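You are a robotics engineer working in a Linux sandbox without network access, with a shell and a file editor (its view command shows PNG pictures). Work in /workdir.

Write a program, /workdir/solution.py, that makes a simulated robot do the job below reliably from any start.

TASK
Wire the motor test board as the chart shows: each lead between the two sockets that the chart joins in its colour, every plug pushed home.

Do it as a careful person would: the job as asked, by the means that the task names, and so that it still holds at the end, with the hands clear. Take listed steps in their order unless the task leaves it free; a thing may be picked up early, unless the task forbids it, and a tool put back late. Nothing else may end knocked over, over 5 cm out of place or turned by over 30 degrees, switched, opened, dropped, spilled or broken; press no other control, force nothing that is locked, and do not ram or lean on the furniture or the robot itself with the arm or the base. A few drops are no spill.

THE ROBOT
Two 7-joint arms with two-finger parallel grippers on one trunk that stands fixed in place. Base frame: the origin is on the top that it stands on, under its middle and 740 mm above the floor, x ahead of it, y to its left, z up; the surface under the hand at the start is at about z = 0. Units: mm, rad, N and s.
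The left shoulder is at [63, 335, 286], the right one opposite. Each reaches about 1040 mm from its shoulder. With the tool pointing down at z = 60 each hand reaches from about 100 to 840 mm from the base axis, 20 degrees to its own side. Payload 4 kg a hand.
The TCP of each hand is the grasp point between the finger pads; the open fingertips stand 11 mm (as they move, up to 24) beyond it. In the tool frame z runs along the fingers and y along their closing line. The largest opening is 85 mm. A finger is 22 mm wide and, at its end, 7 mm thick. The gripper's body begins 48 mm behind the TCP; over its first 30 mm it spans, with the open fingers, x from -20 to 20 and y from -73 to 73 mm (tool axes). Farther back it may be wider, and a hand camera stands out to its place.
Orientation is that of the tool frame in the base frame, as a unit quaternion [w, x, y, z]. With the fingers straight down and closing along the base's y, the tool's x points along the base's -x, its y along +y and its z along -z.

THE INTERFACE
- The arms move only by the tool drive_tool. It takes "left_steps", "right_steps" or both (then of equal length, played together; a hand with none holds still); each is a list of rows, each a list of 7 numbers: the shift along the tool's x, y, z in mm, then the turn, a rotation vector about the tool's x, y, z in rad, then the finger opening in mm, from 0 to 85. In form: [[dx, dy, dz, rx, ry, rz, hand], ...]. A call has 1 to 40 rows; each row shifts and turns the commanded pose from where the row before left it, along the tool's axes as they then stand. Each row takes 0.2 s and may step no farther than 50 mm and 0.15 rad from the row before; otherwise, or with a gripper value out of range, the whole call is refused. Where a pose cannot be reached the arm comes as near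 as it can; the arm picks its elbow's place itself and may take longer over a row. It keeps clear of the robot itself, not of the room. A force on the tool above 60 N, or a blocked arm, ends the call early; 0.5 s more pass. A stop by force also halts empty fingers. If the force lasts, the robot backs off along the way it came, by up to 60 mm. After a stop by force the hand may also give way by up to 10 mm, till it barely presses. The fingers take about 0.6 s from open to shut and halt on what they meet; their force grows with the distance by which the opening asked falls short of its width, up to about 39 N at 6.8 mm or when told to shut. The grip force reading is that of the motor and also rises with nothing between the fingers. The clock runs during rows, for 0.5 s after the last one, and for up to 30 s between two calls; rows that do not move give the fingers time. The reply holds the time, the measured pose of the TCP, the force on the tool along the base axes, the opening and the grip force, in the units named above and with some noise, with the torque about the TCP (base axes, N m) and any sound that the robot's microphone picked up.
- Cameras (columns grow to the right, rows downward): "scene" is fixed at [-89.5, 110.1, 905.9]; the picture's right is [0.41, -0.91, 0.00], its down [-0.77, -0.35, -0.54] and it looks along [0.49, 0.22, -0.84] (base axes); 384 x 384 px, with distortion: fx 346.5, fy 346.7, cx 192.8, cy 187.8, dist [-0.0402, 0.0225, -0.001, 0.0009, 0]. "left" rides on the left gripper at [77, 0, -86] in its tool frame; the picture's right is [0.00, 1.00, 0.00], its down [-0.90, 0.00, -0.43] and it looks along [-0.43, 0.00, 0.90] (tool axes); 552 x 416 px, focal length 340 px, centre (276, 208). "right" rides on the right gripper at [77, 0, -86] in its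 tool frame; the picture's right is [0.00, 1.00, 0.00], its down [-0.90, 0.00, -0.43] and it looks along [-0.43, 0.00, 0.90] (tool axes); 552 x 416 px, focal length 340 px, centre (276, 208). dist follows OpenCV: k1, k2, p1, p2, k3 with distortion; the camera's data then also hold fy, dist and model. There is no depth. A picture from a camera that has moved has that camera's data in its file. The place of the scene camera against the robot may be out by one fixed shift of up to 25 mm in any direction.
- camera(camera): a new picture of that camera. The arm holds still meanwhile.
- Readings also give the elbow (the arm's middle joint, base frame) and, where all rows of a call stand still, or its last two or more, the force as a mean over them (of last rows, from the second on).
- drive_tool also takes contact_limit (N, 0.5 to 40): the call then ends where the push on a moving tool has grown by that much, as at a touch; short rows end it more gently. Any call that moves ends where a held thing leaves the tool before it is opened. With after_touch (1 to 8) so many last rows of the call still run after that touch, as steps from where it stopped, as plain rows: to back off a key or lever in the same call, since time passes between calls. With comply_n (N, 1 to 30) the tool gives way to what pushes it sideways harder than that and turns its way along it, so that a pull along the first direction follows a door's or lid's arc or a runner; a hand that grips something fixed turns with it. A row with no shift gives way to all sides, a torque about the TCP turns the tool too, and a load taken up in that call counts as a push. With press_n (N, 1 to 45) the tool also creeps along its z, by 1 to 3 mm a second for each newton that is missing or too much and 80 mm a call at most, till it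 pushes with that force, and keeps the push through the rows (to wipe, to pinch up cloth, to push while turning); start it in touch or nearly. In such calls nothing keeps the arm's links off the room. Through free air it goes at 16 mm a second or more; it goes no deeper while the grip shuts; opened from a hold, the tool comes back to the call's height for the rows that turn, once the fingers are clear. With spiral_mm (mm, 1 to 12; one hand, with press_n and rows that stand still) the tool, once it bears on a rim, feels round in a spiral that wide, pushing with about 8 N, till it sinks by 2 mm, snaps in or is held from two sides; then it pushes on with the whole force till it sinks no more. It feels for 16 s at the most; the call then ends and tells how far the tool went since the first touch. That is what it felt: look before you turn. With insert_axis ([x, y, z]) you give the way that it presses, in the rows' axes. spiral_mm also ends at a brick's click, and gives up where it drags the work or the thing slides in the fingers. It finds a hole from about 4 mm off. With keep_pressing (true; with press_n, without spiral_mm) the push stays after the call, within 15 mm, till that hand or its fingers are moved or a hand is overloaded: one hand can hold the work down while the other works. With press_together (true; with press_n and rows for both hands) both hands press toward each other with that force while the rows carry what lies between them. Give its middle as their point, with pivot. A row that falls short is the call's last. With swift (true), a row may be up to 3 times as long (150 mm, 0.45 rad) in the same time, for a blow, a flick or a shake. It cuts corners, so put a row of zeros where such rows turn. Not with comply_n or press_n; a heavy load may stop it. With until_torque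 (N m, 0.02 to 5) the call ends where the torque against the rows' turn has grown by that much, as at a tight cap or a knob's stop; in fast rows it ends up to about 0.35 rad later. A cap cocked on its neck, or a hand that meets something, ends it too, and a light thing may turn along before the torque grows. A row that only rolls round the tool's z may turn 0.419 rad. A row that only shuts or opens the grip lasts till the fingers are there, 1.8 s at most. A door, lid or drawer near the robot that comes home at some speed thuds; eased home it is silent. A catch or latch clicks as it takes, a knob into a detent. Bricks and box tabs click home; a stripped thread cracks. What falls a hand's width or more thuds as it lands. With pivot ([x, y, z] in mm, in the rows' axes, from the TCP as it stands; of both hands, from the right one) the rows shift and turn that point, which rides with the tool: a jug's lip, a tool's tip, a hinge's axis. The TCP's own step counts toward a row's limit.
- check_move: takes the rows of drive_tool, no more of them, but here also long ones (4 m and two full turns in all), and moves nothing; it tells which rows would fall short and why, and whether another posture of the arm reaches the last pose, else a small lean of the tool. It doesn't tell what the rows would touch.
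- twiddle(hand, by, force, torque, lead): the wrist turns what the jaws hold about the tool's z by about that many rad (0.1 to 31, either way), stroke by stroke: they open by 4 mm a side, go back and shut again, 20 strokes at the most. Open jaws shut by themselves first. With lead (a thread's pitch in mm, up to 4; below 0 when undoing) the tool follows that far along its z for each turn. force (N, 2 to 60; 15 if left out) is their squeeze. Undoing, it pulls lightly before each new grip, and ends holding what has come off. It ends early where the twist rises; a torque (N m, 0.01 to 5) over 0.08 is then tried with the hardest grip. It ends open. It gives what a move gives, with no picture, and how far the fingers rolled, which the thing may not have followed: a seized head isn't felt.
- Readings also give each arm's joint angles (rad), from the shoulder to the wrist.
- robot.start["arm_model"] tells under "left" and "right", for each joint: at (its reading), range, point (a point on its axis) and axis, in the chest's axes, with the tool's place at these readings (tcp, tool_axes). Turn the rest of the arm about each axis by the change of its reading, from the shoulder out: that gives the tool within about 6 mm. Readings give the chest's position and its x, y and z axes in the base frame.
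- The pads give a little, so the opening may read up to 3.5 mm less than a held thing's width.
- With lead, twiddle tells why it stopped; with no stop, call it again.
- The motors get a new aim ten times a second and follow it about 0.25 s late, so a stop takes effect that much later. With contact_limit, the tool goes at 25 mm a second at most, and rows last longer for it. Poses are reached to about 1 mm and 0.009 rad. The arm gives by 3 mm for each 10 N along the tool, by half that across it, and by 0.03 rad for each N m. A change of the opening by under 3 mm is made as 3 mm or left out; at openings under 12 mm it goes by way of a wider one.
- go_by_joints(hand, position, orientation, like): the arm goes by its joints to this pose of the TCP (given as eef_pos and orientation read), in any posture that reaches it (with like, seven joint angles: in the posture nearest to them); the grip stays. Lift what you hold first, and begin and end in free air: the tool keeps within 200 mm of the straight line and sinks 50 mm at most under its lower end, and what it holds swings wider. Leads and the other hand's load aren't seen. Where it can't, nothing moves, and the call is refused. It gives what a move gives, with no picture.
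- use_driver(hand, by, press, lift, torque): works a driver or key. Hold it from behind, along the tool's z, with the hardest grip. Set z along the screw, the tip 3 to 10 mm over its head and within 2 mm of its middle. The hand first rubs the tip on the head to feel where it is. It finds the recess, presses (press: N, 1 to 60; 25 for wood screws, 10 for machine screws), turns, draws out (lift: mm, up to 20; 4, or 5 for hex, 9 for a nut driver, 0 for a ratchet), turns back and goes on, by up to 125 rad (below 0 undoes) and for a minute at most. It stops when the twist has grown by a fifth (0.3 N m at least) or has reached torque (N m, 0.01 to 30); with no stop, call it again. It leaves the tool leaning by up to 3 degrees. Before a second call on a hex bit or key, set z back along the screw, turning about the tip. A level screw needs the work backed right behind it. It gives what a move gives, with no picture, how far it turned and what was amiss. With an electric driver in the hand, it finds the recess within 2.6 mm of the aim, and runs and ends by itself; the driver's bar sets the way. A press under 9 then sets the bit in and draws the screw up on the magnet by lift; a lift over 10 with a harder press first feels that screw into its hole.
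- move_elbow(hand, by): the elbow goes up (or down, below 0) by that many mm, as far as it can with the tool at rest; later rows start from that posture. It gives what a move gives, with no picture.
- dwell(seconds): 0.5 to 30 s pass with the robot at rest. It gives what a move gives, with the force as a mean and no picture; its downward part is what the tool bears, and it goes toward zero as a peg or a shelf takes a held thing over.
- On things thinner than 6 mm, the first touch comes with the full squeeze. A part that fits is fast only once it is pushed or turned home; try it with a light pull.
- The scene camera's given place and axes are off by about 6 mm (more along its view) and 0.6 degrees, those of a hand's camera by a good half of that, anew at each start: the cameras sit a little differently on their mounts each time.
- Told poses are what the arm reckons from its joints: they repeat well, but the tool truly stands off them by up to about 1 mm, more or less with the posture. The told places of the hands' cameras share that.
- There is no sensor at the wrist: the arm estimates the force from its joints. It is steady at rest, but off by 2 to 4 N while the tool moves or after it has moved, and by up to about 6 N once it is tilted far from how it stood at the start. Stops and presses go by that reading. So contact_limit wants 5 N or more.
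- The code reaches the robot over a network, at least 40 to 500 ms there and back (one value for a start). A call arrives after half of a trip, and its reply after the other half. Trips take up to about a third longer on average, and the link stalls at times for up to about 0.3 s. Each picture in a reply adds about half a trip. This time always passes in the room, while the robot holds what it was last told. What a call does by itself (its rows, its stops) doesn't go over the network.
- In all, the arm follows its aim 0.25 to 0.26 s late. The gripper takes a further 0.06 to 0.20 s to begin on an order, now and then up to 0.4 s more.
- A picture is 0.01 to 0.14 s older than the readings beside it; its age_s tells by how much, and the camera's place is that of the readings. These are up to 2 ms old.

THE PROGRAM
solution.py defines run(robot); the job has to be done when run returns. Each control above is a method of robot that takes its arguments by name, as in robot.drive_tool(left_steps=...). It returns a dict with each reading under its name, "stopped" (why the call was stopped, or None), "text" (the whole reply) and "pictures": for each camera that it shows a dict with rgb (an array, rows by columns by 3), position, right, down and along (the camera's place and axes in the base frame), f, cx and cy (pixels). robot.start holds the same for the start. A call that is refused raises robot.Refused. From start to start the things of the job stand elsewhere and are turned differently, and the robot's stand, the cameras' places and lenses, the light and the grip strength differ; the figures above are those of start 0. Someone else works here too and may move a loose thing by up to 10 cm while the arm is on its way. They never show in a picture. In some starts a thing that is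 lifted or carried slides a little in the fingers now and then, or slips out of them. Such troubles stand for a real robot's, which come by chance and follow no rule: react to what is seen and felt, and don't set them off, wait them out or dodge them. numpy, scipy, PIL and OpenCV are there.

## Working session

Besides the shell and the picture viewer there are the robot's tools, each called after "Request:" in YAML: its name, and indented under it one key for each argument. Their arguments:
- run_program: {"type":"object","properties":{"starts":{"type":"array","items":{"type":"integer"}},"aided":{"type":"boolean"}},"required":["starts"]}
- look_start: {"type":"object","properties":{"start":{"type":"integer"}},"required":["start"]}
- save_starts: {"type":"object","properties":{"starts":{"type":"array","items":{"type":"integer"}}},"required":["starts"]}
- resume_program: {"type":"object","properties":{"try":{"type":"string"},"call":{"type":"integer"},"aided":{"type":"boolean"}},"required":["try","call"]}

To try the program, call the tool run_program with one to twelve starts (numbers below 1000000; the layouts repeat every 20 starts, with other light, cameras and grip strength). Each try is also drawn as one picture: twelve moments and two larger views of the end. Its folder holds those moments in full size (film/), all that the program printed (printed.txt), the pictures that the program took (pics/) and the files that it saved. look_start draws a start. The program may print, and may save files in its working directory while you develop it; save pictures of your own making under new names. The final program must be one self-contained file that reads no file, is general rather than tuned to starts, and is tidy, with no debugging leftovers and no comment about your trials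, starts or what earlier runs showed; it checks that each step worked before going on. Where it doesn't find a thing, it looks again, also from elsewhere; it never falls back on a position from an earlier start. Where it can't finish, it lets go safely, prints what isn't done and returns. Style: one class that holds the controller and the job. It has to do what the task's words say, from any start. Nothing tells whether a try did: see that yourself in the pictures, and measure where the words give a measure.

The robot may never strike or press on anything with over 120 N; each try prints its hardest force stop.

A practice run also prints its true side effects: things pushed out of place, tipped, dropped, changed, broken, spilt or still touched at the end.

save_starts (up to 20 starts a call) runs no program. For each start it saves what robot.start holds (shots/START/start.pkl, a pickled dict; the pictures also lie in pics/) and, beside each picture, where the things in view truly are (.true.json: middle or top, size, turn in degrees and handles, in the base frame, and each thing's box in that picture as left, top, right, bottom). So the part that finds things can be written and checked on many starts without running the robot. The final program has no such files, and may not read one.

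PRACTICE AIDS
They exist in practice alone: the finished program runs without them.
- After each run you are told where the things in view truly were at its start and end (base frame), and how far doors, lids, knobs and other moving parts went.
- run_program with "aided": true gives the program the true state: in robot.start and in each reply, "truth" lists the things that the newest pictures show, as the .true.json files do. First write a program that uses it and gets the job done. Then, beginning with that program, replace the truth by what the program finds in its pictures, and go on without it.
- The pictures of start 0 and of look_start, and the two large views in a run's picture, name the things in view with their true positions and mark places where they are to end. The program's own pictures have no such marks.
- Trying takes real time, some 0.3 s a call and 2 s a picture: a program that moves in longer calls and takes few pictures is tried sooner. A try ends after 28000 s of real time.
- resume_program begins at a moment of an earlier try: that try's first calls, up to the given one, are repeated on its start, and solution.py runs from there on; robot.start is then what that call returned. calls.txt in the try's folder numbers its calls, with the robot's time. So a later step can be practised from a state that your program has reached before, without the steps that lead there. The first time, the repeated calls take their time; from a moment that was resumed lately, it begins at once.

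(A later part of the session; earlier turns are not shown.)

```bash
cd /workdir/dev; cat src/90_job.py
```

```text
    # Planning how it is plugged in

    def seats(self, hand, socket, azimuths=around(36)):
        """Tool poses that have the hand's plug home in a socket, and what each costs."""
        plugs = posed(frame(-UP, heading(azimuths)), self.socket(socket) + UP * BODY_HALF[2])
        poses = plugs @ np.linalg.inv(self.held.get(hand, holding(SLANT, GRIP_POINT)))
        costs = sum(self.awkward(hand, backed(poses, by), 19, 1, 14, BOARD_TOP) for by in (0, 70))
        return poses, costs + crushing(self.cables, poses)

    def clear_shift(self, hand, socket, seat):
        """The shift from a seat to where a plug can be lowered with no cable under it."""
        radius, way = combinations([0, 10, 20, 30], around(16))
        shifts = heading(way) * radius[:, None]
        places = self.socket(socket) + shifts
        cables = length(places[:, None, :2] - self.cables[:, :2]).min(1, initial=99)
        plugs = np.min([length(places - self.socket(other)) for other in self.plugged - {socket}] + [99 + radius], 0)
        costs = (4 * crowded(cables, -np.inf, 22) + crowded(plugs, 20, 26) + radius / 60
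                 + crowded(box_gaps(to_board(self.board, places), BOARD_BOXES[1:]), 10, 16)
                 + self.awkward(hand, shifted(seat, shifts + 20 * UP), 12, 2, 14, BOARD_TOP))
        return shifts[costs.argmin()] * (costs.min() < 100)

    def waiting_poses(self, seat):
        """Poses behind or beside a hand at its seat, for the hand with the lead's other plug; and their costs."""
        aside, slope, turn, lean = combinations(np.radians(np.arange(-90, 91, 30)), np.radians([30, 45, 60]),
                                                np.radians(np.arange(-90, 91, 30)), np.radians([15, 32]))
        way = azimuth_of(seat) + np.pi + aside
        places = placed(seat, GRIP_POINT[None]) + 130 * (heading(way) * np.cos(slope)[:, None] + np.outer(np.sin(slope), UP))
        costs = (aside ** 2 + turn ** 2) / 3 + abs(slope - 0.9) + snagging(self.cables, places - PIN_TIP * UP) / 20
        return posed(leaning(way + turn, lean), places, GRIP_POINT), costs

    def turning(self, hand, starts, seats, first):
        """What it costs to bring a lead's second plug round the first one, from starts to seats."""
        yaws = yaw_between(self.shoulder[hand], starts, seats)
        before, after = (bearing(poses[..., :3, 3] - self.socket(first)) for poses in (starts, seats))
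        facing = wrap(azimuth_of(starts) - before) + yaws - wrap(after - before)
        return facing ** 2 / 4 + np.abs(yaws) / 3 + 100 * (np.abs(facing) > 3.7)

    def second_way(self, hand, start, socket, first):
        """The best way for a lead's second plug round the first one and down beside its socket; or None."""
        anchor = self.socket(first) + UP * BODY_HALF[2]

        def highest(pose, share):
            away = placed(pose, GRIP_POINT[None])[0] - anchor
            return shifted(pose, UP * (share * np.sqrt(max(TETHER ** 2 - away[:2] @ away[:2], 60 ** 2)) - away[2]))

        seats, costs = self.seats(hand, socket)
        costs += self.turning(hand, start, seats, first)
        best, found = 50, None
        for index, share in itertools.product(np.argsort(costs), (1, 0.75)):
            if costs[index] < best - 0.5:
                low = shifted(seats[index], self.clear_shift(hand, socket, seats[index]) + 22 * UP)
                stops = [{hand: stop} for stop in (start, highest(start, share), highest(low, share), low)]
                legs = [self.ways(goals, starts, step=12, pivot=anchor) for starts, goals in zip(stops, stops[1:])]
                tips = placed(legs[1][hand], GRIP_POINT[None])[:, 0] - PIN_TIP * UP
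                cost = (costs[index] + self.awkward(hand, joined(legs)[hand], 12, 2, 14, BOARD_TOP).max() / 2
                        + snagging(self.cables, tips).max() / 20 + 1 - share)
                if cost < best:
                    best, found = cost, joined(legs)
        return found

    def beginnings(self):
        """The ways to begin plugging in: cost, hand, its socket and the other's, and both hands' poses."""
        sockets = self.chart[self.colour]
        for hand, (first, second) in itertools.product(HANDS, (sockets, sockets[::-1])):
            other = OTHER[hand]
            seats, seat_costs = self.seats(hand, first)
            goals, goal_costs = self.seats(other, second)
            for seat, seat_cost in zip(seats[seat_costs < 100], seat_costs[seat_costs < 100]):
                waits, costs = self.waiting_poses(seat)
                costs += (seat_cost + length(waits[:, :3, 3] - self.socket(second)) / 150
                          + (goal_costs + self.turning(other, waits[:, None], goals, first)).min(1))
                likely = np.argsort(costs)[:120]
                waits = waits[likely]
                costs = costs[likely] + self.awkward(other, waits, 12) + crowded(
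                    np.minimum(*(self.apart({hand: backed(seat, by), other: waits}) for by in (0, 70))), 10, 40)
                for index in np.argsort(costs)[:min(4, np.sum(costs < 50))]:
                    poses = {hand: seat, other: waits[index]}
                    stuck = max(170 - self.retreat(hand, poses)[-1][hand][2, 3], 0) / 25
                    yield costs[index] + stuck, hand, first, second, poses

    def make_plan(self):
        """Choose how the lead is plugged in and, to suit that, where each hand takes its hanging plug."""
        windings = {hand: self.winding(places.abreast) for hand, places in self.places.items()}
        plans = []
        for cost, hand, first, second, poses in self.beginnings():
            direction, number = self.winding(poses)
            plan = SimpleNamespace(cost=cost, hand=hand, first=first, second=second, poses=poses, hang={}, last=[])
            for taker, (directions, numbers) in windings.items():
                places = self.places[taker]
                costs = places.costs / 2 + np.abs(directions - direction) / 3 + 3 * (numbers != number)
                plan.cost += costs.min()
                plan.hang[taker] = places.centres[costs.argmin()], places.azimuths[costs.argmin()]
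                plan.last += [taker] * int(numbers[costs.argmin()] == number)
            plans.append(plan)
        for self.plan in sorted((plan for plan in plans if plan.cost < 50 and plan.last), key=lambda plan: plan.cost):
            if self.workable(self.plan):
                return
        raise Trouble(f"no way to bring the {self.colour} lead to its sockets")

    def workable(self, plan):
        """Whether there are free ways for all that a plan needs."""
        other = OTHER[plan.hand]
        stops = [self.stands(ABREAST, taker) for taker in plan.last] + [raised(plan.poses, OVERHEAD)]
        with self.supposing(self.plugged | {plan.first}):
            ways = self.second_way(other, plan.poses[other], plan.second, plan.first)
        if not ways or self.hindrance(raised(plan.poses, np.linspace(30, OVERHEAD, 4))).max() >= 100:
            return False
        retreat = self.retreat(plan.hand, plan.poses)[-1]
        _, rest = self.resting_pose(plan.hand, *ways[other][::-3])
        return (self.route_alone(plan.hand, rest, {**plan.poses, **retreat})
                and all(self.route_together(*ends) for ends in itertools.combinations(stops, 2)))

    def retreat(self, hand, poses):
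        """The stops on a hand's way out from among the leads: back along the fingers and then up,
        as far as the arm has it easy. The hand rights itself if that takes it farther."""
        stops, steps = [poses[hand]], np.arange(0, 151, 15)
        for way, least in ((-poses[hand][:3, 2], 5), (UP, 1)):
            ends = []
            for righting in (0, 0.002, 0.004):
                line = shifted(stops[-1] @ posed(turned(np.outer(steps, [0, righting, 0])), 0), np.outer(steps, way))
                costs = self.awkward(hand, line, 19) + crowded(self.apart({**poses, hand: line}), 10, 30)
                easy = ((costs < 1.2) | (np.diff(costs, prepend=0) < -1)) & (line[:, 2, 3] < 195)
                easy[:least] = True
                ends.append(line[np.logical_and.accumulate(easy)][-1])
                if ends[-1][2, 3] > 170:
                    break
            stops.append(max(ends, key=lambda end: end[2, 3]))
        return [{hand: stop} for stop in stops]

    # Plugging it in

    def plug_first(self):
        hand, socket, poses = self.plan.hand, self.plan.first, self.plan.poses
        turns = np.radians(np.arange(-20, 21, 5))
        seats, costs = self.seats(hand, socket, azimuth_of(poses[hand]) + turns)
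        seat = seats[np.argmin(costs + 3 * np.abs(turns) + crowded(self.apart({**poses, hand: seats}), 5, 40))]
        shift = self.clear_shift(hand, socket, seat)
        low = {hand: shifted(seat, shift + 22 * UP), OTHER[hand]: shifted(poses[OTHER[hand]], shift / 2 + 10 * UP)}
        if self.hindrance(raised(low, [10, OVERHEAD - 22])).max() >= 100:
            low = raised({**poses, hand: seat}, 22)
        self.carry(raised(poses, OVERHEAD))
        for holder in HANDS:
            self.check_hold(holder, self.picture(holder))
            if not insertable(self.held[holder]):
                raise Trouble(f"the {self.colour} plug has shifted in the fingers")
        self.follow(self.ways_through([self.poses(), raised(low, OVERHEAD - 22), low], step=15))
        self.insert(hand, socket)

    def plug_second(self, hand, socket, first):
        self.check_hold(hand, self.picture(hand))
        ways = self.second_way(hand, self.pose(hand), socket, first)
        if not ways:
            self.put_down(hand)
            raise Trouble(f"no way to bring the {self.colour} plug to {socket}")
        self.rest(OTHER[hand], *ways[hand][::-3])
        self.follow(ways)
        self.insert(hand, socket)
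        self.rest(hand)

    def hover(self, hand, place):
        """Set the held plug upright with its tip just over a place."""
        plug = posed(frame(-UP, self.pose(hand)[:3, 0]), place + UP * (PIN_TIP + 5))
        self.move(hand, plug @ np.linalg.inv(self.held[hand]), step=6)

    def tip(self, hand):
        return placed(self.pose(hand) @ self.held[hand], UP[None] * PIN_TIP)[0]

    def set_in(self, hand, socket):
        """Bring the pin into the socket; if it meets the rim, feel round for the hole."""
        self.hover(hand, self.socket(socket))
        view = self.picture(hand)
        self.check_hold(hand, view)
        place = self.socket(socket) + board_shift(view, self.board)
        self.hover(hand, place)
        self.snapped = False
        self.drive(self.ways({hand: shifted(self.pose(hand), -11 * UP)}, step=2), contact_limit=6)
        if place[2] - self.tip(hand)[2] < 2:
            self.press(hand, 15, spiral_mm=6)

    def see_plug(self, hand, socket, turns=(0,)):
        """Which way the plug between the fingers faces, and how far it is from home."""
        view = aligned(self.picture(hand), self.board)
        return standing_plug([view], self.colour, self.socket(socket), azimuth_of(self.pose(hand)) + np.radians(turns))

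    def push_home(self, hand, socket):
        """Press the plug down till it snaps home: each time harder, and giving way to what holds it from the side."""
        for force in (26, 35, 44):
            self.press(hand, force)
            if self.snapped:
                return
            felt = self.tip(hand)[2] - BOARD_TOP + PIN_TIP - BODY_HALF[2]
            if (felt + self.see_plug(hand, socket)[1]) / 2 > 10:
                raise Trouble(f"the {self.colour} plug has not found socket {socket}")
            for _ in range(3):
                side = np.array(self.now[f"{hand}_force"]) * [1, 1, 0]
                if length(side) > 4:
                    self.drive(self.ways({hand: shifted(self.pose(hand), np.clip(0.13 * side, -2, 2))}))
                if self.snapped:
                    return

    def insert(self, hand, socket):
        """Set the plug into the socket beside it, push it home and let go."""
        self.raise_elbows([hand])
        self.set_in(hand, socket)
        self.push_home(hand, socket)
        self.leave(hand, socket)

    def leave(self, hand, socket):
        """Let go of a plug in its socket, and see whether it stays home."""
        self.grip(hand, 19)
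        self.plugged.add(socket)
        self.inspected = False
        self.standing[socket] = self.see_plug(hand, socket, np.arange(-36, 37, 6))
        if self.snapped or socket in self.mended and self.standing[socket][1] < PROUD:
            self.home.add(socket)
        self.withdraw(hand)

    def withdraw(self, hand):
        """Draw the open fingers out from among the leads, feeling for a pull. Slip sideways from a lead that is caught."""
        middle = backed(self.pose(hand), 40)
        for side, limit in ((0, 15), (-1, 15), (1, 15), (-1, 25), (1, 25), (-1, 40), (1, 40)):
            aside = middle @ posed(yawed(0.4 * side), side * np.array([0, 45, 0]))
            if side and self.hindrance({hand: aside}) < 100:
                self.drive(self.ways({hand: aside}, step=5), contact_limit=limit)
            if not self.drive(self.ways_through(self.retreat(hand, self.poses()), step=10), contact_limit=limit):
                return
        raise Trouble(f"a lead is caught on the {hand} hand")

    # Checking and mending

    def inspect(self):
        """Look the board over: see where the cables run and how each plug stands. What seems amiss gets a closer look."""
        views = [aligned(self.look(on_board(self.board, [-5, -35 * aside, 50]), 285, yawed(self.board[2]) @ [ahead, aside, -1]), self.board)
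                 for ahead, aside in ((0.25, 0.7), (0.75, 0), (0.25, -0.7))]
        begun = [colour for colour in self.chart if colour == self.colour or self.plugged & set(self.chart[colour])]
        self.cables = cable_points(views, set(begun) & set(HUES), self.board)
        if "white" in begun:        # It cannot be told from the board.
            self.cables = np.vstack([self.cables, arch(*map(self.socket, self.chart["white"]))])
        for colour in begun:
            for socket in self.chart[colour]:
                seen = self.sighted(views, colour, socket)
                home = seen and socket in self.home and max(seen[1], self.standing[socket][1]) < PROUD
                if not home and (seen or socket in self.plugged):
                    self.judge(colour, socket)
        self.inspected = True

    def sighted(self, views, colour, socket):
        """Which way the plug in a socket faces in these views, and how far it is from home; None if there is none."""
        if occupied(views, colour, self.socket(socket)) > (-0.05 if socket in self.plugged else 0.3):
            return standing_plug(views, colour, self.socket(socket))
        return None

    def judge(self, colour, socket):
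        """Look closely whether a socket has its plug, and whether that is still home."""
        seen = self.sighted(self.closer_views(socket), colour, socket)
        if seen:
            self.plugged.add(socket)
            self.standing[socket] = seen
        else:
            self.plugged.discard(socket)
        if not seen or seen[1] > PROUD * (1 + self.mended.count(socket)):
            self.home.discard(socket)

    def closer_views(self, socket):
        """Two slanting views of a socket, past whatever stands round it."""
        place, cables = self.socket(socket), KDTree(self.cables)

        def hiding(eyes):
            sights = unit(eyes - place)
            lines = place + np.multiply.outer([0, 14, 28], UP)[:, None, None] + sights * np.arange(24, 160, 4)[:, None]
            blocked = (cables.query(lines)[0] < 6) | (box_gaps(to_board(self.board, lines), self.boxes()) < 2)
            return 4 * blocked.any(-1).mean(0) + 15 * np.maximum(sights[:, 0, 2] - 0.8, 0)

        return [aligned(self.look(place + 15 * UP, 260, yawed(self.board[2]) @ [0.6, aside, -1], hiding=hiding), self.board)
                for aside in (-0.6, 0.6)]

    def regrip(self, socket):
        """Take a plug again as it stands in its socket; gives the hand that has it."""
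        azimuth, proud = self.standing[socket]
        quarter, turn = combinations(around(4), np.radians([0, -10, 10, -20, 20]))
        options = []
        for hand in HANDS:
            with self.supposing(self.plugged - {socket}):
                seats, costs = self.seats(hand, socket, azimuth + quarter + turn)
            costs += 5 * np.abs(turn) + [3 * sum(length(seat[:3, 3] - place) < 3 for place in self.shunned) for seat in seats]
            options.append((costs.min(), hand, seats[costs.argmin()]))
        cost, hand, seat = min(options, key=lambda option: option[0])
        if cost >= 100:
            raise Trouble(f"the plug in socket {socket} cannot be reached")
        self.shunned.append(seat[:3, 3])
        seat = shifted(seat, proud * UP)
        stops = self.retreat(hand, {hand: seat, OTHER[hand]: self.resting_pose(OTHER[hand], seat)[1]})
        self.rest(OTHER[hand], *(stop[hand] for stop in stops))
        self.opening[hand] = 24.0
        self.travel(hand, stops[2][hand])
        self.home.discard(socket)
        self.inspected = self.snapped = False
        if not self.drive(self.ways_through([self.poses([hand]), stops[1], stops[0]], step=5), contact_limit=12):
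            self.grip(hand, 0)
        if not 10 < self.width(hand) < 13.5:
            self.leave(hand, socket)
            raise Trouble(f"the fingers missed the plug in socket {socket}")
        self.held[hand] = holding(SLANT, GRIP_POINT)
        return hand

    def unplug(self, socket):
        """Pull a plug out; it stays in the hand, which is given."""
        hand = self.regrip(socket)
        self.drive(self.ways({hand: shifted(self.pose(hand), 34 * UP)}, step=2))
        self.check_hold(hand, self.picture(hand))
        if self.tip(hand)[2] < BOARD_TOP + 2:
            self.leave(hand, socket)
            raise Trouble(f"the plug in socket {socket} does not come out")
        self.plugged.remove(socket)
        return hand

    def mend(self, socket):
        """Press a plug that is not home; if that was tried, pull it out to set it in afresh."""
        self.mended.append(socket)
        if self.mended.count(socket) % 2:
            hand = self.regrip(socket)
            self.push_home(hand, socket)
            self.leave(hand, socket)
        else:
            self.unplug(socket)

    # The job

    def faults(self, colour):
        return [socket for socket in self.chart[colour] if socket not in self.home]

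    def advance(self):
        """Do the next step with the lead in work."""
        sockets = self.chart[self.colour]
        done = [socket for socket in sockets if socket in self.plugged]
        unfit = [hand for hand, hold in self.held.items() if not insertable(hold)]
        if len(self.held) == 2:
            if unfit or list(self.held)[-1] not in self.plan.last:
                self.hand_over((unfit or self.plan.last)[0])
            else:
                self.plug_first()
        elif self.held and done:
            self.plug_second(*self.held, *set(sockets) - set(done), *done)
        elif self.held and slant_of(*self.held.values()) < 0:
            self.put_down(*self.held)
        elif self.held:
            self.take(OTHER[next(iter(self.held))])
        elif not self.inspected:
            self.inspect()
        elif len(done) == 2:
            self.mend(self.faults(self.colour)[0])
        elif done:
            with self.supposing(self.plugged - set(done)):
                self.make_plan()
            self.rise(self.unplug(*done))
        else:
            self.make_plan()
            self.pick()

    def rise(self, hand):
        """Lift a plug straight up: till its lead hangs free if it can, or a little if it is low."""
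        pose = self.pose(hand)
        heights = np.arange(0, (320 if self.dangling(hand) else 110) - pose[2, 3], 10)
        way = shifted(pose, np.outer(heights, UP))
        easy = (posture(self.shoulder[hand], way).ease > 0) & (self.apart({**self.poses(), hand: way}) > 5)
        way = way[np.logical_and.accumulate(easy | (heights < 25))]
        if len(way) > 1:
            self.drive({hand: way})

    def put_down(self, hand):
        """Let go of the hand's plug: low over the table if its lead hangs free, else where it is."""
        if self.dangling(hand):
            self.lay_down(hand)
        else:
            self.inspected = False
        self.grip(hand, 30)
        self.overview = []
        self.withdraw(hand)

    def regroup(self):
        """After a trouble: see what the hands still hold, and bring them clear."""
        self.overview = []
        for hand in HANDS:
            if self.opening[hand] == 0 and self.width(hand) < 8:
                self.grip(hand, 22)
                self.inspected = False
        for hand in sorted(HANDS, key=lambda hand: hand in self.held):
            if hand in self.held:
                self.rise(hand)
            elif self.pose(hand)[2, 3] < 150:
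                self.withdraw(hand)

    def attempt(self, step, *arguments):
        """Do a step; tells whether it worked. It fails too where its pictures show too little to reckon with."""
        troubles = (Trouble, self.robot.Refused, ValueError, cv2.error)
        try:
            step(*arguments)
            return True
        except troubles as trouble:
            print(f"Trouble: {trouble}")
        with contextlib.suppress(*troubles):
            self.regroup()
        return False

    def let_go(self):
        for hand in list(self.held):
            if not self.attempt(self.put_down, hand):
                self.grip(hand, 30)

    def wire(self, colour):
        """Work on a lead till both its plugs are seen to be home. Where a step keeps failing, let go and begin anew."""
        self.colour, self.shunned = colour, []
        failures = 0
        for _ in range(32):
            if failures == 7 or self.inspected and not self.faults(colour):
                break
            failures = 0 if self.attempt(self.advance) else failures + 1
            if failures == 3:
                self.let_go()
        self.let_go()

    def work(self):
        for step in (self.find_board, self.read_chart):
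            if not any(self.attempt(step) for _ in range(3)):
                print("Not done: no lead is plugged in.")
                return
        self.places = {hand: self.hanging_places(hand) for hand in HANDS}
        # From the middle of the board outwards, so that the hands need not reach over leads that are in.
        order = sorted(self.chart, key=lambda colour: sum(length(SOCKETS[socket]) for socket in self.chart[colour]))
        for colour in order * 3:
            if self.faults(colour):
                self.wire(colour)
        for hand in HANDS:
            self.attempt(self.rest, hand)
        for colour in order:
            for socket in self.faults(colour):
                print(f"Not done: the {colour} plug is not home in socket {socket}.")
```

```bash
cd /workdir/dev; cat src/80_class.py
```

```text
class Wiring:
    """The robot's controller, and the job of wiring the board."""

    def __init__(self, robot):
        self.robot = robot
        self.now = robot.start
        chest, axes = np.array(self.now["chest position"]), np.array(self.now["chest axes"])
        self.shoulder = {h: chest + np.array(self.now["arm_model"][h]["point"][1]) @ axes for h in HANDS}
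        self.opening = {hand: 85.0 for hand in HANDS}
        self.camera_error = {hand: np.zeros(6) for hand in HANDS}
        self.white = {hand: np.ones(3) for hand in HANDS}
        self.board = None       # x, y and yaw
        self.chart = {}         # colour: its two sockets
        self.places = {}        # hand: the places where it could take a hanging plug
        self.plan = None        # how the lead in work is passed between the hands and plugged in
        self.overview = []      # the latest views of the table
        self.colour = None      # the lead in work
        self.held = {}          # hand: the pose of its plug in the tool frame
        self.plugged = set()    # sockets that have their plug
        self.home = set()       # those of them whose plug is home
        self.standing = {}      # socket: its plug's azimuth and how far it is from home, when last seen
        self.inspected = True   # whether the board was looked over since anything on it may have changed
        self.snapped = False    # whether the plug in work was heard to snap home, and not to come out again
        self.cables = np.zeros((0, 3))      # points on the plugged leads
        self.shunned = []       # places from which the hand could not take a plug of the lead in work
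        self.mended = []        # sockets whose plug needed mending, once for each time

    # Readings

    def pose(self, hand):
        w, x, y, z = self.now[f"{hand}_orientation"]
        return posed(Rotation.from_quat([x, y, z, w]).as_matrix(), np.array(self.now[f"{hand}_eef_pos"], float))

    def poses(self, hands=HANDS):
        return {hand: self.pose(hand) for hand in hands}

    def roll(self, hand):
        return self.now[f"{hand}_joint angles"][6] * JOINT_SIGNS[hand][6]

    def width(self, hand):
        return self.now[f"{hand}_gripper_width"]

    def listen(self, reply):
        """Note whether a reply tells of a plug that snaps home or pops out, and pass it on."""
        for sound in re.findall("snap|pop", " ".join(re.findall("heard: .*", reply.get("text", "")))):
            self.snapped = sound == "snap"
        return reply

    def picture(self, hand):
        picture = self.listen(self.robot.camera(camera=hand))["pictures"][hand]
        view = corrected(view_of(picture, hand), self.camera_error[hand])
        view.white = self.white[hand]
        return view

    def socket(self, name):
        return on_board(self.board, [*SOCKETS[name], BOARD_TOP])

    def dangling(self, hand):
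        """Whether a lead hangs free from this hand."""
        return list(self.held) == [hand] and not self.plugged & set(self.chart[self.colour])

    # Planning

    @contextlib.contextmanager
    def supposing(self, plugged):
        """Reckon for a while as if just these sockets had their plugs."""
        before, self.plugged = self.plugged, plugged
        try:
            yield
        finally:
            self.plugged = before

    def boxes(self):
        """All that stands on and round the board, as boxes in its frame."""
        plugs = [[[x - half, y - half, 0], [x + half, y + half, BOARD_TOP + height]]
                 for x, y in map(SOCKETS.get, self.plugged) for half, height in ((7, 28), (3, 40))]
        return np.concatenate([BOARD_BOXES, BENCH_BOXES, np.reshape(plugs, (-1, 2, 3))])

    def room(self, hand, poses, opening, floor=-1.0):
        """How far the hand and its arm are, at each pose, from the things that rise above a floor."""
        middles, radii = arm_balls(self.shoulder[hand], poses)
        robot = (length(middles[..., :2]) - radii - 60).min(-1)
        for shoulder in self.shoulder.values():
            beside = middles[..., :len(HAND_BALLS), :] - shoulder
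            beside[..., 2] = np.maximum(beside[..., 2], 0)
            robot = np.minimum(robot, (length(beside) - HAND_BALLS[:, 3] - 65).min(-1))
        if self.board is None:
            return robot
        boxes = self.boxes()
        boxes = boxes[boxes[:, 1, 2] > floor]
        bulk = box_gaps(to_board(self.board, middles), boxes) - radii
        bulk[..., -6] -= ELBOW_PLAY
        fingers = box_gaps(to_board(self.board, placed(poses, finger_points(opening))), boxes)
        return np.minimum(robot, np.minimum(bulk.min(-1), fingers.min(-1)))

    def apart(self, poses):
        """How far the two arms are from each other at these poses (one or many a hand)."""
        return ball_gaps(*(arm_balls(self.shoulder[hand], poses[hand]) for hand in HANDS))

    def winding(self, poses):
        """The direction from the right hand to the left one (0 if that is to the left), and a number that pairs
        of poses share if the hands can carry a lead from one to the other with no wrist meeting its stop."""
        direction = wrap(bearing(poses["left"][..., :3, 3] - poses["right"][..., :3, 3]) - np.pi / 2)
        number = 0
        for hand, outwards in zip(HANDS, (direction + np.pi / 2, direction - np.pi / 2)):
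            arm = posture(self.shoulder[hand], poses[hand])
            azimuth = outwards + wrap(azimuth_of(poses[hand]) - outwards)
            number = 10 * number + np.round((azimuth - arm.swing + arm.roll) / (2 * np.pi))
        return direction, number

    def awkward(self, hand, poses, opening, need=10.0, want=30.0, floor=-1.0):
        """A cost for each pose: 0 if easy and roomy, 100 or more if not to be used."""
        return (crowded(posture(self.shoulder[hand], poses).ease, 0, 0.25)
                + crowded(self.room(hand, poses, opening, floor), need, want))

    def hindrance(self, poses, others=None):
        """A cost for passing through each of these poses of one hand or both."""
        both = {**(others or self.poses()), **poses}
        costs = crowded(self.apart(both), 4, 30)
        for hand, own in poses.items():
            costs = costs + self.awkward(hand, own, 12 if len(poses) == 2 or others else self.opening[hand], 2, 30)
            if self.board is not None:
                lowest = lead_under(own, self.held[hand])[..., -1, :] if self.dangling(hand) else own[..., :3, 3] - 40 * UP
                leads = [[[*-BOARD_HALF, 0], [*BOARD_HALF, 140 if self.plugged else 90]]]
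                gaps = box_gaps(to_board(self.board, lowest), np.concatenate([leads, BENCH_BOXES]))
                costs += 2 * crowded(gaps, -np.inf, 30)
        for hand in filter(self.dangling, () if others else HANDS):
            lead = lead_under(both[hand], self.held[hand]), np.full(6, 20)
            costs += 3 * crowded(ball_gaps(lead, arm_balls(self.shoulder[OTHER[hand]], both[OTHER[hand]])), -np.inf, 20)
        return costs

    def ways(self, goals, starts=None, step=40.0, gentle=False, pivot=None):
        """Each hand's poses, row by row, from where it is (or from starts) to its goal. One hand goes
        straight or round a pivot; two swing round their middle, so that a lead between them stays slack."""
        starts = starts or self.poses(goals)
        if len(goals) == 2:
            pivots = [np.mean([end[h][:3, 3] for h in HANDS], 0) for end in (starts, goals)]
            yaws = {h: yaw_tied(starts[h], goals[h], pivots) for h in goals}
        elif pivot is None:
            pivots, yaws = None, {h: wrap(azimuth_of(goals[h]) - azimuth_of(starts[h])) for h in goals}
        else:
            pivots, yaws = [pivot] * 2, {h: yaw_between(self.shoulder[h], starts[h], goals[h]) for h in goals}
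        return paced(lambda shares: {h: between(starts[h], goals[h], yaws[h], shares, pivots) for h in goals}, step, gentle)

    def ways_through(self, stops, **options):
        """The hands' ways through these stops (each a pose for every hand)."""
        return joined([self.ways(goals, starts, **options) for starts, goals in zip(stops, stops[1:])])

    def route(self, stops, leg, others=None):
        """The best ways from the first of these stops to the second by any of the others, with leg(i, j)
        as the ways from one to another; None if there are none. Legs are tried as they seem of use."""
        spans = []
        for hand, poses in stops.items():
            places, rolls = poses[:, :3, 3], posture(self.shoulder[hand], poses).roll
            spans += [length(places[:, None] - places) / 40, np.abs(rolls[:, None] - rolls) / 0.145]
        own = self.hindrance(stops, others)
        costs = 3 + np.max(spans, 0) * (1 + np.minimum(own[:, None], own).clip(0, 6))
        legs, best, least = {}, None, 1e4
        for _ in range(150 * (own[1] < 100)):
            totals, before = dijkstra(costs, indices=0, return_predecessors=True)
            if totals[1] > 0.8 * least:
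                break
            chain = [1]
            while chain[0]:
                chain.insert(0, before[chain[0]])
            pairs = list(zip(chain, chain[1:]))
            for pair in set(pairs) - set(legs):
                legs[pair] = leg(*pair)
                met = self.hindrance(legs[pair], others)
                met[np.logical_and.accumulate((met >= 100) & (met < met[0] + 10))] = 6
                costs[pair] = 3 + np.sum(1 + 2 * met[1:]) + 1e4 * (met.max() >= 100)
            if sum(costs[pair] for pair in pairs) < least:
                best, least = pairs, sum(costs[pair] for pair in pairs)
        return best and joined([legs[pair] for pair in best])

    def route_alone(self, hand, goal, starts=None):
        """The best way for one hand to a far pose, over or round whatever is between."""
        shoulder, ends = self.shoulder[hand], np.array([(starts or self.poses())[hand], goal])
        swing, radius, height, roll = combinations(np.radians(np.arange(-100, 101, 20)), [330, 430, 530], [250, 350, 450],
                                                   np.linspace(*posture(shoulder, ends).roll, 2))
        upright = posed(leaning(azimuth_of(ends)), ends[:, :3, 3])
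        vias = np.concatenate([backed(ends, 50), backed(ends, 110)]
                              + [shifted(poses, UP * by) for poses in (ends, upright) for by in (40, 100, 180, 260)]
                              + [posed(leaning(swing - roll), shoulder * [1, 1, 0] + heading(swing) * radius[:, None] + np.outer(height, UP))])
        stops = np.concatenate([ends, vias[self.hindrance({hand: vias}, starts) < 100]])
        joints = posture(shoulder, stops).joints
        if not starts:
            joints[0, 6] = self.roll(hand) + wrap(joints[0, 6] - self.roll(hand))
        return self.route({hand: stops}, lambda i, j: paced(
            lambda shares: {hand: tool_poses(shoulder, joints[i] + np.outer(shares, joints[j] - joints[i]))},
            40, self.dangling(hand)), starts)

    def route_together(self, starts, goals):
        """The best ways for both hands to far poses, with a lead between them."""
        x, y, z, azimuth = combinations(np.arange(-160, 161, 80), np.arange(-320, 321, 80), [130, 210], around(18))
        vias = abreast(on_board(self.board, np.column_stack([x, y, z])), azimuth)
        vias = stacked(*(raised(end, [50, 110, 170]) for end in (starts, goals)), vias)
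        vias = chosen(vias, self.winding(vias)[1] == self.winding(starts)[1])
        stops = stacked(starts, goals, chosen(vias, self.hindrance(vias) < 100))
        return self.route(stops, lambda i, j: self.ways(chosen(stops, j), chosen(stops, i), step=30))

    def resting_pose(self, hand, *others):
        """The cost of the hand's best pose high up and clear of these poses of the other one, and that pose."""
        swing, radius, height, twist = combinations(np.radians(np.arange(-90, 91, 15)), [340, 400], [70, 160], [-1.6, 0, 1.6])
        places = self.shoulder[hand] + heading(swing) * radius[:, None] + np.outer(height, UP)
        poses = posed(leaning(swing + twist), places)
        gaps = self.apart({hand: poses[:, None], OTHER[hand]: np.array(others)}).min(1)
        costs = (self.awkward(hand, poses, 85, 20, 60) + 3 * crowded(gaps, 35, 200) + np.abs(twist) / 20
                 + np.maximum(600 - length(places[:, :2] - self.board[:2]), 0) / 300
                 + length(places - self.pose(hand)[:3, 3]) / 2000)
        return costs.min(), poses[costs.argmin()]

    # Moving

    def drive(self, ways, **options):
        """Lead the hands along their ways; tells why the move was stopped, or None."""
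        rows = {hand: rows_along(way, self.opening[hand]) for hand, way in ways.items()}
        for first in range(0, min(map(len, rows.values())), 40):
            self.now = self.listen(self.robot.drive_tool(
                **{f"{hand}_steps": steps[first:first + 40].tolist() for hand, steps in rows.items()}, **options))
            if any(self.width(hand) < 8 for hand in self.held):
                raise Trouble("a plug has slipped from the fingers")
            if self.now["stopped"]:
                return self.now["stopped"]
        return None

    def arrived(self, hand, goal):
        miss = np.linalg.inv(goal) @ self.pose(hand)
        return length(miss[:3, 3]) < 4 and length(turn_of(miss[:3, :3])) < 0.04

    def follow(self, ways):
        """Lead the hands along their ways, and see that they get to the end."""
        goals = {hand: way[-1] for hand, way in ways.items()}
        for _ in range(2):
            stopped = self.drive(ways)
            if stopped:
                raise Trouble(f"a move was stopped: {stopped}")
            if all(self.arrived(hand, goal) for hand, goal in goals.items()):
                return
            self.raise_elbows(goals)
            ways = self.ways(goals)
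        raise Trouble("a hand fell short of its pose")

    def move(self, hand, goal, **options):
        self.follow(self.ways({hand: goal}, **options))

    def raise_elbows(self, hands):
        for hand in hands:
            sag = posture(self.shoulder[hand], self.pose(hand)).elbow[2] - self.now[f"{hand}_elbow"][2]
            if sag > 12:
                self.now = self.robot.move_elbow(hand=hand, by=float(min(sag + 10, 400)))

    def travel(self, hand, goal):
        """Take one hand to a far pose, and see that its elbow is up there."""
        other = OTHER[hand]
        if not self.arrived(hand, goal):
            if other not in self.held and self.board is not None and self.apart({hand: goal, other: self.pose(other)}) < 30:
                self.rest(other, goal)
            ways = self.route_alone(hand, goal)
            if not ways:
                raise Trouble(f"no free way for the {hand} hand")
            if stopped := self.drive(ways):
                raise Trouble(f"a move was stopped: {stopped}")
        self.raise_elbows([hand])
        arm = posture(self.shoulder[hand], goal)
        if length(self.now[f"{hand}_elbow"] - arm.elbow) > 120 or not self.arrived(hand, goal):
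            self.settle(hand, goal)

    def carry(self, goals):
        """Take both hands, with the lead between them, to far poses."""
        if not all(self.arrived(hand, goal) for hand, goal in goals.items()):
            ways = self.route_together(self.poses(), goals)
            if not ways:
                raise Trouble(f"no free way for the {self.colour} lead")
            self.follow(ways)

    def settle(self, hand, goal):
        """Go by the joints to a pose nearby, into the posture with the elbow up."""
        x, y, z, w = Rotation.from_matrix(goal[:3, :3]).as_quat()
        like = posture(self.shoulder[hand], goal).joints * JOINT_SIGNS[hand]
        try:
            self.now = self.robot.go_by_joints(hand=hand, position=goal[:3, 3].tolist(),
                                               orientation=[w, x, y, z], like=like.tolist())
        except self.robot.Refused:
            pass
        if not self.arrived(hand, goal):
            raise Trouble(f"the {hand} hand cannot reach its pose")

    def grip(self, hand, opening):
        self.opening[hand] = float(opening)
        if opening > 0:
            self.held.pop(hand, None)
        self.now = self.listen(self.robot.drive_tool(**{f"{hand}_steps": [[0, 0, 0, 0, 0, 0, self.opening[hand]]]}))

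    def press(self, hand, force, **options):
        """Push straight down with this force."""
        down = -self.pose(hand)[2, :3]
        self.drive({hand: np.array([self.pose(hand)] * 7)}, press_n=force, insert_axis=down.tolist(), **options)

    def rest(self, hand, *coming):
        """Take the hand out of the way of the other one, and of the poses that it is going to."""
        cost, pose = self.resting_pose(hand, self.pose(OTHER[hand]), *coming)
        if cost >= 100:
            raise Trouble(f"no room for the {hand} hand")
        self.travel(hand, pose)
        if abs(self.now[f"{hand}_joint angles"][2]) > 1.5:      # The shoulder has turned over.
            self.settle(hand, pose)

    def look(self, target, distance, sight=-UP, hands=HANDS, roll=None, hiding=None):
        """A picture of the target from about this direction, by the hand that has it easiest;
        roll is wanted of its last joint, and hiding(camera places) is a cost for what is in the way."""
        poses, off = viewing_poses(target, distance, unit(sight))
        common = 2 * off + 100 * (poses[:, 2, 2] > -0.45) + (hiding(placed(poses, CAMERA_AT[None])) if hiding else 0)
        options = []
        for hand in hands:
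            rolls = posture(self.shoulder[hand], poses).roll
            costs = (common + self.awkward(hand, poses, 85, 20, 60) + length(poses[:, :3, 3] - self.pose(hand)[:3, 3]) / 1500
                     + (np.abs(rolls - self.roll(hand)) / 8 if roll is None else np.abs(rolls - roll)))
            options.append((costs.min(), hand, poses[costs.argmin()]))
        cost, hand, pose = min(options, key=lambda option: option[0])
        if cost >= 100:
            raise Trouble("no pose to look from")
        if self.board is not None:
            self.rest(OTHER[hand], pose)
        self.opening[hand] = 85.0
        self.travel(hand, pose)
        return self.picture(hand)

    # The board and the chart

    def find_board(self):
        """Find the board, and learn from its sockets how each hand's camera truly sits."""
        middle = sum(self.pose(hand)[:3, 3] for hand in HANDS) / 2 * [1, 1, 0]
        elsewhere = (self.look(middle + shift, 450, hands=[hand]) for shift, hand in (
            ([-130, 0, 0], HANDS[int(middle[1] < 0)]), ([-100, 220, 0], "left"), ([-100, -220, 0], "right"),
            ([60, 120, 0], "left"), ([60, -120, 0], "right")))
        first = (view_of(self.robot.start["pictures"][hand], hand) for hand in HANDS)
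        for view in itertools.chain(first, elsewhere):
            board, count = match_board(socket_spots(view))
            if count >= 9:
                self.board = board
                break
        else:
            raise Trouble("the board is not to be seen")
        target = on_board(self.board, [-15, 0, BOARD_TOP])
        views = {}
        for hand in HANDS:
            rolls = np.array([2.3, 0.8, -0.8, -2.3]) * (1 if self.roll(hand) > 0 else -1)
            views[hand] = [self.look(target, distance, hands=[hand], roll=roll)
                           for roll, distance in zip(rolls, (330, 220, 330, 220))]
        self.board, self.camera_error = fit_board(views["left"] + views["right"], self.board)
        self.white = {hand: board_white(views[hand], self.board) for hand in HANDS}

    def read_chart(self):
        for distance, aside, down in ((420, 0, 0.75), (380, 0.3, 0.6), (380, -0.3, 0.6), (340, 0, 0.5)):
            sight = yawed(self.board[2]) @ [1, aside, -down]
            self.chart = chart_pairs(self.look(on_board(self.board, [290, 0, 130]), distance, sight), self.board)
            if self.chart:
                return
        raise Trouble("the chart cannot be read")
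```

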